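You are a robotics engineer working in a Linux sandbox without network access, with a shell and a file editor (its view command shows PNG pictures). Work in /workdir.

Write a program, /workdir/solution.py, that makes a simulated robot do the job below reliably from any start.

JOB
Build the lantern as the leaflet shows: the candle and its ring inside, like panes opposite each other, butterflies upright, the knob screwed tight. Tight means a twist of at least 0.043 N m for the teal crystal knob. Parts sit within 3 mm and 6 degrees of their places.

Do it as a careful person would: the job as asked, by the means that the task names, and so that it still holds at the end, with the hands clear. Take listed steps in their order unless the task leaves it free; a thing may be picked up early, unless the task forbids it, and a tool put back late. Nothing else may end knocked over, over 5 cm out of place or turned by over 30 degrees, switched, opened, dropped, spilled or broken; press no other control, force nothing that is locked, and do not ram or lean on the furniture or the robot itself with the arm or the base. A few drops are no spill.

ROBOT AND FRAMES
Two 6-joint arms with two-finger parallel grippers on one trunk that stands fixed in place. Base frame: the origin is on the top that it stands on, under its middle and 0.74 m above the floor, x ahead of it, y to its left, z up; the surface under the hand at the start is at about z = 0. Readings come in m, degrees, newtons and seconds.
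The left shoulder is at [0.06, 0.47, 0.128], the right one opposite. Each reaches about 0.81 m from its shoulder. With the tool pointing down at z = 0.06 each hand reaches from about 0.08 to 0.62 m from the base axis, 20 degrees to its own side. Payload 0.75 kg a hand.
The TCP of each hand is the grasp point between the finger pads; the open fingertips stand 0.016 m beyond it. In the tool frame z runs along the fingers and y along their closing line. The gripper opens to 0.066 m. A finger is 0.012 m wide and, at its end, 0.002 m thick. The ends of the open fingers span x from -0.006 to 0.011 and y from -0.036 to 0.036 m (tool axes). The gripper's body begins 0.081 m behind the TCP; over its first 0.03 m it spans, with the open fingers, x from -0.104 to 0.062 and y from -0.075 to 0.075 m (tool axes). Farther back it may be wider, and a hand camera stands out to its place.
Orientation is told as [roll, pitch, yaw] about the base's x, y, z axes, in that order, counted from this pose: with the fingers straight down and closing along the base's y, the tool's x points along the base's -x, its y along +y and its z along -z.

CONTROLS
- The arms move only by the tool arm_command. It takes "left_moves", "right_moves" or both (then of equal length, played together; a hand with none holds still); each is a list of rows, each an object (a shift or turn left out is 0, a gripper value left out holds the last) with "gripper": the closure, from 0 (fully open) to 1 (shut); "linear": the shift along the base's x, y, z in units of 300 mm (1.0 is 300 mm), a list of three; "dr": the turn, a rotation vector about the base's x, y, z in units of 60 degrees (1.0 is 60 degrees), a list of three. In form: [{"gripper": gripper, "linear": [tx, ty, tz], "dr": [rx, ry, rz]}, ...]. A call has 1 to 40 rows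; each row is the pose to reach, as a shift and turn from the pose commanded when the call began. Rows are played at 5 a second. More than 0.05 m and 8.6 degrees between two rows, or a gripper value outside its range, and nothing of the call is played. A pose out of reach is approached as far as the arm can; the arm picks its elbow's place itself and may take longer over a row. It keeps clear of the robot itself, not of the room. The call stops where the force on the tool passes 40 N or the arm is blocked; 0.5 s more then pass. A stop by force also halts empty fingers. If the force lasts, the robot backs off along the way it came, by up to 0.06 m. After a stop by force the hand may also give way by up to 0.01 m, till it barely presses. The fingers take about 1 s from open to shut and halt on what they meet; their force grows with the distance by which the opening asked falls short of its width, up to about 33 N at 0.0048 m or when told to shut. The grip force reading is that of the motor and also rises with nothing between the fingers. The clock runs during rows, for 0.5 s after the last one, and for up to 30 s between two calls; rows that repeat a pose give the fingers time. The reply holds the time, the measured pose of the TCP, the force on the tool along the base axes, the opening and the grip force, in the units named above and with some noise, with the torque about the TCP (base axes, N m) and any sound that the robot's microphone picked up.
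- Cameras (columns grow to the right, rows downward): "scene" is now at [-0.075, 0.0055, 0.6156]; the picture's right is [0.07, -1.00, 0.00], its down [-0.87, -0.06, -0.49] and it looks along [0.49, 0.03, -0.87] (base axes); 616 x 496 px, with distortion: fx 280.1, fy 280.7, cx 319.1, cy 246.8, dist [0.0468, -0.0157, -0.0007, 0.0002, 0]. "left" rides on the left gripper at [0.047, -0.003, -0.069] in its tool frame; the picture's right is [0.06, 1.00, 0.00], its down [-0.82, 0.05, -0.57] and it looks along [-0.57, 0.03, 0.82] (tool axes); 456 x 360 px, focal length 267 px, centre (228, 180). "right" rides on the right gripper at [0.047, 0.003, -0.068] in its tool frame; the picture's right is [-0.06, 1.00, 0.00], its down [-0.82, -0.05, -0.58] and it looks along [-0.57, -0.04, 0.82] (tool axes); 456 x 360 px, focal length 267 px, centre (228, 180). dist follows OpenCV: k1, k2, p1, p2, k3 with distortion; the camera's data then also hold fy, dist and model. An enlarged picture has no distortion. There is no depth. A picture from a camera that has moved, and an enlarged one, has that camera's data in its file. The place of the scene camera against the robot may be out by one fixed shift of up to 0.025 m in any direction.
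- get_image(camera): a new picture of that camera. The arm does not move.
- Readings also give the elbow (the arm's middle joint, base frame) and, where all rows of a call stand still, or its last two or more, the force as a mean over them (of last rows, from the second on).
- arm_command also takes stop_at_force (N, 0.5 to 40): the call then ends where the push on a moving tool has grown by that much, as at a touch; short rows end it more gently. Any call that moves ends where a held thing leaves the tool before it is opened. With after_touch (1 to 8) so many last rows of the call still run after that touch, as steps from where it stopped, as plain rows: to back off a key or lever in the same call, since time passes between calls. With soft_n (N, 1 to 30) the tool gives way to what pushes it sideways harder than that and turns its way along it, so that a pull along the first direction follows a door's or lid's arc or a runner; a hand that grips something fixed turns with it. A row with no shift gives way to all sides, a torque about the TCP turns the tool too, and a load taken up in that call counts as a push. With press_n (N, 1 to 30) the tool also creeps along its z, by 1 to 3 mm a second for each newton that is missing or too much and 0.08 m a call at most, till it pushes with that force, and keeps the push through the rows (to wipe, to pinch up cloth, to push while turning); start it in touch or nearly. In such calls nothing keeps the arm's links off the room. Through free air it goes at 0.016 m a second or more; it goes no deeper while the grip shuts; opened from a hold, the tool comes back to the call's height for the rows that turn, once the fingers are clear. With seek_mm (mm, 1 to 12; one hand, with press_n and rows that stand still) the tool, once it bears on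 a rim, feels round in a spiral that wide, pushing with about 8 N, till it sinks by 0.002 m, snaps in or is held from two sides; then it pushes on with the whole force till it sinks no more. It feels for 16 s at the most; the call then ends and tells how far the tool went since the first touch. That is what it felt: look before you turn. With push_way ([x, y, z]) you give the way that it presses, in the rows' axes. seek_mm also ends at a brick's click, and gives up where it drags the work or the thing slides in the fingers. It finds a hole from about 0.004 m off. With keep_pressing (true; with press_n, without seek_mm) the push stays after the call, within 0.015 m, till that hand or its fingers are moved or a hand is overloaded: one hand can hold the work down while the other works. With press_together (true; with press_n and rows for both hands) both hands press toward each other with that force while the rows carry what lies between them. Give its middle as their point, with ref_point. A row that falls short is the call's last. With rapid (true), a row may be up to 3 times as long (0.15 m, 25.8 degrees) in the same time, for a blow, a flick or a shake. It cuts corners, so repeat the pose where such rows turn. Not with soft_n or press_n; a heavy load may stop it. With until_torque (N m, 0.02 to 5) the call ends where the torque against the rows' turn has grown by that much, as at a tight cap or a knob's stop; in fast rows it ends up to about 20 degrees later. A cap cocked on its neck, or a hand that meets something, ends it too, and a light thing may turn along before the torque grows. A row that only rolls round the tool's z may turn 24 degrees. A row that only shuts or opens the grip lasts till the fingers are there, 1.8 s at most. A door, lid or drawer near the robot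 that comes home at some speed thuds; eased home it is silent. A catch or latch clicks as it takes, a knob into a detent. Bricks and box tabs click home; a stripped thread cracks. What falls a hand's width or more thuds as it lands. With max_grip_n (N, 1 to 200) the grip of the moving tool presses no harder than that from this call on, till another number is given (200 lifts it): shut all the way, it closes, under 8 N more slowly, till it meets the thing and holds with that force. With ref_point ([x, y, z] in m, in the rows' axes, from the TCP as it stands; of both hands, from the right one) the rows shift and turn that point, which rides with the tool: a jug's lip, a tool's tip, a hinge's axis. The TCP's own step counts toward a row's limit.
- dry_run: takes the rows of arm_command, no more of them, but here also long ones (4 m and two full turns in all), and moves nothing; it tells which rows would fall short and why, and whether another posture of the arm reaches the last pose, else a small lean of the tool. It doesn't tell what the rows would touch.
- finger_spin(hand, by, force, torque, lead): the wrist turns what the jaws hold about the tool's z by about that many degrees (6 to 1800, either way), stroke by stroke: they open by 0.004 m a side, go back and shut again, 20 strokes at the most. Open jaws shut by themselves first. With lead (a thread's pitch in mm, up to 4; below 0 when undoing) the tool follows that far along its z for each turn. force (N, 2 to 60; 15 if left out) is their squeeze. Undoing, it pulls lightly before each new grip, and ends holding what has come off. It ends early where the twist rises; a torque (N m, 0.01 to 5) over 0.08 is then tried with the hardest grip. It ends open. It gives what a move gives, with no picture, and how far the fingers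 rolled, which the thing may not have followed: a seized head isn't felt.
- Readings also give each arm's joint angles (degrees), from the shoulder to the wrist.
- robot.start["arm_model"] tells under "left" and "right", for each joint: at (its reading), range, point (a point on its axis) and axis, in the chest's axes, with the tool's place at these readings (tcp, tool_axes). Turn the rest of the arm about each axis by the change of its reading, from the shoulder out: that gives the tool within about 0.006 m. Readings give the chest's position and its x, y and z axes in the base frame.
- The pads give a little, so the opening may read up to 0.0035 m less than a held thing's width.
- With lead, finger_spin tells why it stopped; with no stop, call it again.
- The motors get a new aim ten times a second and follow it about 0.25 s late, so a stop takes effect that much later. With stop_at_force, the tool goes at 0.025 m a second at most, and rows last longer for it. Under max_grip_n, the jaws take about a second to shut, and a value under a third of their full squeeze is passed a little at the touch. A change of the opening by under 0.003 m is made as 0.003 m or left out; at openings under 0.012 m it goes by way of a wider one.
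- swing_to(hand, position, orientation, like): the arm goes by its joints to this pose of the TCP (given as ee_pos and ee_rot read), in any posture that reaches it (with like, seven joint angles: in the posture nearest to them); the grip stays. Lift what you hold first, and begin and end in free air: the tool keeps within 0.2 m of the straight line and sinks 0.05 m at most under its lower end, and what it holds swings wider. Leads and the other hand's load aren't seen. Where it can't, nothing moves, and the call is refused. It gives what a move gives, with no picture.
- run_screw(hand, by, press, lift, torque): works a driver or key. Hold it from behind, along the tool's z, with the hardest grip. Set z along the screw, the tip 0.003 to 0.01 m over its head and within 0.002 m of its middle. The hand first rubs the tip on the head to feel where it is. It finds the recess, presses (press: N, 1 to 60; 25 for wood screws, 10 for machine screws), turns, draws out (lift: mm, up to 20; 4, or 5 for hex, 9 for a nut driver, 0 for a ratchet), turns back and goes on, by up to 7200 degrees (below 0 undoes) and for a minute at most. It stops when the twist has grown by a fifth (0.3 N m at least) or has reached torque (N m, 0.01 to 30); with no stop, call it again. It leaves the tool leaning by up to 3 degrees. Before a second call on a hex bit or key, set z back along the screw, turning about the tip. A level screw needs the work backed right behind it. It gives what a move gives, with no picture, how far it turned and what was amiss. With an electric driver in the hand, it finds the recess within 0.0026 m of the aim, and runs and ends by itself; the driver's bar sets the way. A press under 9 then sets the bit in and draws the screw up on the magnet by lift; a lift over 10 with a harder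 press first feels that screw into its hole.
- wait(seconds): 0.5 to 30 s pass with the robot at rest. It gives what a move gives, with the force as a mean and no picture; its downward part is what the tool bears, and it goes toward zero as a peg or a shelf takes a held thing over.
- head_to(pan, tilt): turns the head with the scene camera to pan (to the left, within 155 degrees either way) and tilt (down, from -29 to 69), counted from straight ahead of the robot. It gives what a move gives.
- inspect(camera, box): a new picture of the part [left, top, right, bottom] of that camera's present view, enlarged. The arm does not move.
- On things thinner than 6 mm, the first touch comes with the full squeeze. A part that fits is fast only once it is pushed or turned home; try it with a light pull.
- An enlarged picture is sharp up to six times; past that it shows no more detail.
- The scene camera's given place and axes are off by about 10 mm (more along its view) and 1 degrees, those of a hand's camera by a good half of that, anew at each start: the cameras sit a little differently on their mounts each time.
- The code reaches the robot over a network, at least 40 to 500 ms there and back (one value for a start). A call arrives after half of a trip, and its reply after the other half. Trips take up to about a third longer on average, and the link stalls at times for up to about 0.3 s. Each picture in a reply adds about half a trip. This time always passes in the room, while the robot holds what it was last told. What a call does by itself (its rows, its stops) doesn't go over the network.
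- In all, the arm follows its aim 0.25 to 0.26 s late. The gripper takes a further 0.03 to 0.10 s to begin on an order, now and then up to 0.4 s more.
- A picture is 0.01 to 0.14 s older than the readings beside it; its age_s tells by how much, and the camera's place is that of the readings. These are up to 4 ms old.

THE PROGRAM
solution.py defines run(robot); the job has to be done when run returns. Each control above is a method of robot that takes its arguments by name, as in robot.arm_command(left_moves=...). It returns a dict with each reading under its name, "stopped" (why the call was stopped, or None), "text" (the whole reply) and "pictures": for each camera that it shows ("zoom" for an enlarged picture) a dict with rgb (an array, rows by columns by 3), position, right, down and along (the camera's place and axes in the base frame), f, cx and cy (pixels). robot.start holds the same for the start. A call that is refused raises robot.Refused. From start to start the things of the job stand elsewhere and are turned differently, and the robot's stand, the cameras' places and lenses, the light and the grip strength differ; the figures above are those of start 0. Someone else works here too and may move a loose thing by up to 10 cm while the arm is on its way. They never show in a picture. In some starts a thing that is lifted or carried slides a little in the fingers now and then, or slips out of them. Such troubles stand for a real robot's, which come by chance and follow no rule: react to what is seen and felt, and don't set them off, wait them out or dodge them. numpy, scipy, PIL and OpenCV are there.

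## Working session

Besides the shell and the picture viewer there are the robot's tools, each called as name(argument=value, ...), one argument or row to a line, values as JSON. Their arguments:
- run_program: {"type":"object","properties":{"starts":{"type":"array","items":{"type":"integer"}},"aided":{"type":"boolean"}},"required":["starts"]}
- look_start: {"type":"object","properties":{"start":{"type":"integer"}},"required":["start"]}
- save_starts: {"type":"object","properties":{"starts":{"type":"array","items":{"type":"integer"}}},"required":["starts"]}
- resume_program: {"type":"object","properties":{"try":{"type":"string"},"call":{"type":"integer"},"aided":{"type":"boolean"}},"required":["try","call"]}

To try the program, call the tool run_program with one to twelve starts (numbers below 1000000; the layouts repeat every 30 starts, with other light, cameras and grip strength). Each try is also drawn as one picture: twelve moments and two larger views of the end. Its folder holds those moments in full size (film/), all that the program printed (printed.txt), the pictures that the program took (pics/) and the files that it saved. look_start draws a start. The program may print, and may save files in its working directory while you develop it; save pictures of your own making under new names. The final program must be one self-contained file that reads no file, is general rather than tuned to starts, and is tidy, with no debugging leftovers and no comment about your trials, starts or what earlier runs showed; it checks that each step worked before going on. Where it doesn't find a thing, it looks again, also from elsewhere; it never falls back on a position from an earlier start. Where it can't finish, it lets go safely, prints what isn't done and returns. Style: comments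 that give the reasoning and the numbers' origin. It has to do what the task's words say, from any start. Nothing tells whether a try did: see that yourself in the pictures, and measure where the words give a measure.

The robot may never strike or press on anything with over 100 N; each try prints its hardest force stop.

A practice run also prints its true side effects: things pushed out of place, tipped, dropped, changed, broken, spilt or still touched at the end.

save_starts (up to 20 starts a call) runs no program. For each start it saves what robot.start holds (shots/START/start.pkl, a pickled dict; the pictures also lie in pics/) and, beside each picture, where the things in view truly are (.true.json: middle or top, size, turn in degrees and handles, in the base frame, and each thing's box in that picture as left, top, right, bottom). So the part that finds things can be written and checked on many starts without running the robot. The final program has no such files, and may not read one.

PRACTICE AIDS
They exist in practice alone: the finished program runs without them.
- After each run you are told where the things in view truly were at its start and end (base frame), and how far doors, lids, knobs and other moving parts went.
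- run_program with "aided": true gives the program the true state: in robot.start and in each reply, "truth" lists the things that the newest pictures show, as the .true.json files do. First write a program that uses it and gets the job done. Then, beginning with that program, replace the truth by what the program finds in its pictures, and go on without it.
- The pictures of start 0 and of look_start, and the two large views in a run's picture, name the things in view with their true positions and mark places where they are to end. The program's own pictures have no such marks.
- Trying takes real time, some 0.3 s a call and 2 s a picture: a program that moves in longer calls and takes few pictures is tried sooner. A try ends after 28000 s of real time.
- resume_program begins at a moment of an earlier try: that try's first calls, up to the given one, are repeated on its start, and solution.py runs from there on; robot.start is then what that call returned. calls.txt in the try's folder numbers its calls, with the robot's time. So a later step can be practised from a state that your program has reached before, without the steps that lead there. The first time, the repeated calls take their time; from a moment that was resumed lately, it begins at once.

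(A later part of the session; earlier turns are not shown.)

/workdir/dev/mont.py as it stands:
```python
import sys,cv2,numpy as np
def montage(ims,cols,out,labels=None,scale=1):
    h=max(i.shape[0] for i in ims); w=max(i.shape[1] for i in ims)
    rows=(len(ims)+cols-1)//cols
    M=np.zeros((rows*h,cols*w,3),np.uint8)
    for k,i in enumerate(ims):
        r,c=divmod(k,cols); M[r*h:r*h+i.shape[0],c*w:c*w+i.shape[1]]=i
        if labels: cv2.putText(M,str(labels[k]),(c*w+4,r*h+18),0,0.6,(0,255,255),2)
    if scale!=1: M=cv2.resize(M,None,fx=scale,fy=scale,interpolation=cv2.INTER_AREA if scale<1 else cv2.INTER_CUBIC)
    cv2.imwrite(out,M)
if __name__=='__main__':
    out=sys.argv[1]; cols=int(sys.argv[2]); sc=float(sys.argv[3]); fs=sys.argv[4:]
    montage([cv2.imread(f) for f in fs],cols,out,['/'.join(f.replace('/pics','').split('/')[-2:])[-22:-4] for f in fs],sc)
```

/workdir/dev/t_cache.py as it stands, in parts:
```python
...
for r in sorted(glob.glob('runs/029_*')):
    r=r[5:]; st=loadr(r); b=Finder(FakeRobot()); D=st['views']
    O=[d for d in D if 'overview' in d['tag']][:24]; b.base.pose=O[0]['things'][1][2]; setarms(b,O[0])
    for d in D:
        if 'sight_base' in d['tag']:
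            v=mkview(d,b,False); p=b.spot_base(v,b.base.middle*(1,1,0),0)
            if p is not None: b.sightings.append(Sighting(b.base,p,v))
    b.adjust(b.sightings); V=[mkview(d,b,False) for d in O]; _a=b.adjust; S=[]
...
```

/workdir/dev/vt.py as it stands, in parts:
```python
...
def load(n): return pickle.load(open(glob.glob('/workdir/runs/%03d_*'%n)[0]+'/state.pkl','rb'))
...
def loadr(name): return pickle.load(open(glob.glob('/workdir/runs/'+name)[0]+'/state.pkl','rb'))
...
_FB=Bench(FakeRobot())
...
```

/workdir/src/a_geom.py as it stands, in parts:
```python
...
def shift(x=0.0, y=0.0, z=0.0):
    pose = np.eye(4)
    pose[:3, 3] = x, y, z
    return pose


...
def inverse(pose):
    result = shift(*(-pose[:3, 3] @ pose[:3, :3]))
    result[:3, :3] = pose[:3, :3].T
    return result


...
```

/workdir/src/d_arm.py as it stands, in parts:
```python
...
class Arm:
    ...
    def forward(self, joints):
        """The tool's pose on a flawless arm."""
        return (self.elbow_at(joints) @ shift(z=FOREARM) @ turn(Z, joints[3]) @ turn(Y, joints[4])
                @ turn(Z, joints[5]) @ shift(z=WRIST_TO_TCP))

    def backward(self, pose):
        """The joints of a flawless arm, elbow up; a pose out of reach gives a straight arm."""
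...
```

```bash
cd /workdir && python - <<'E'
exec(open('dev/vt.py').read())
import json
st=loadr('029_start43'); J=sorted(glob.glob('runs/029_start43/pics/*.json')); J=[j for j in J if 'true' not in j]; print(len(J),len(st['views']),J[:6])
print([ (c[1],list(c[3].keys())) for c in st['calls'] if c[1] in('inspect','get_image')][:2])
for d,j in list(zip(st['views'],J[-len(st['views']):]))[:24]:
    c=json.load(open(j)); k=int(d['side']=='right'); T=_FB.arms[k].forward(d['q'][k])@d['mount'][k]
    print(j[-14:],(np.array(c.get('position') or c.get('pos'))-T[:3,3])*1e3,end='; ')
E
```

```text
62 59 ['runs/029_start43/pics/000_left.json', 'runs/029_start43/pics/000_right.json', 'runs/029_start43/pics/000_scene.json', 'runs/029_start43/pics/005_left.json', 'runs/029_start43/pics/009_zoom.json', 'runs/029_start43/pics/011_zoom.json']
[('get_image', ['stopped', 'taken', 'truth']), ('inspect', ['stopped', '2.14 times; it has an f, cx and cy of its own', 'truth'])]
/005_left.json [0.76 0.17 0.08]; /009_zoom.json [ 0.2  -0.05  0.06]; /011_zoom.json [-0.07  0.32 -0.35]; /015_zoom.json [ 0.01 -0.18 -0.37]; /017_zoom.json [-0.07 -0.44  0.03]; /022_zoom.json [ 0.03 -0.15 -1.01]; /024_zoom.json [-0.15  0.09 -0.64]; /027_zoom.json [ 0.1  -0.1  -0.59]; /034_zoom.json [0.62 0.35 0.46]; /037_zoom.json [-0.45 -0.01 -0.82]; /039_zoom.json [0.24 0.37 0.36]; /043_zoom.json [ 0.31 -0.77 -0.17]; /045_zoom.json [0.05 0.02 0.09]; /049_zoom.json [ 0.1  -0.26  0.05]; /052_zoom.json [0.18 0.39 0.06]; 054_right.json [-0.6  -0.16 -0.04]; 057_right.json [0.67 0.08 0.77]; 059_right.json [-0.61  0.14  0.13]; 062_right.json [-0.52  0.13 -0.29]; 064_right.json [-0.82 -0.02 -0.12]; 068_right.json [-0.44 -0.2  -0.58]; 070_right.json [ 0.61 -0.    0.05]; 073_right.json [-0.16  0.71 -0.01]; /077_left.json [-0.81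 -0.3  -0.14]; 
```

```bash
cd /workdir && cat runs/029_start43/pics/009_zoom.json; echo; python - <<'E'
p='dev/t_cache.py'; s=open(p).read()
s=s.replace("D=st['views']\n","""D=st['views']
    import json; J=[j for j in sorted(glob.glob('runs/%s/pics/*.json'%r)) if 'true' not in j][3:]
    for d,j in zip(D,J):
        c=json.load(open(j)); k=int(d['side']=='right'); T=shift(*c['position']); T[:3,:3]=Rotation.from_matrix(np.transpose([c[x] for x in ('right','down','along')])).as_matrix()
        d['q'][k]=_FB.arms[k].backward(T@inverse(d['mount'][k]))
""")
open(p,'w').write(s)
E
python dev/t_cache.py | cut -c1-200 && python dev/t_model.py
```

```text
{"position": [0.4351, 0.0045, 0.355], "right": [-0.9553, -0.2929, 0.0402], "down": [-0.2953, 0.952, -0.08], "along": [-0.0148, -0.0883, -0.996], "f": 571.7, "cx": 230.9, "cy": 326.6, "age_s": 0.023}
none {} [0.27 0.48 0.32 0.27 0.66 0.22 0.27 0.26]
wsag {} [0.26 0.46 0.32 0.27 0.61 0.21 0.25 0.25]
wsagx {} [0.26 0.45 0.3  0.26 0.56 0.2  0.22 0.24]
wtanh {} [0.27 0.46 0.31 0.27 0.59 0.21 0.25 0.25]
gain {} [0.25 0.45 0.3  0.26 0.55 0.2  0.22 0.24]
gain123 {} [0.25 0.47 0.31 0.27 0.58 0.22 0.24 0.25]
gain456 {} [0.26 0.46 0.32 0.27 0.57 0.22 0.24 0.25]
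sincos {} [0.23 0.42 0.25 0.23 0.47 0.19 0.15 0.22]
sincos2 {} [0.23 0.43 0.25 0.24 0.45 0.19 0.13 0.21]
stanh {} [0.27 0.47 0.32 0.26 0.64 0.21 0.26 0.26]
none {'focal': 0.01} [0.27 0.48 0.32 0.27 0.65 0.22 0.25 0.25]
none {'links': 3} [0.27 0.48 0.32 0.27 0.64 0.21 0.25 0.25]
none {'focal': 0.01, 'k1': 0.02} [0.27 0.48 0.32 0.27 0.64 0.22 0.24 0.24]
```

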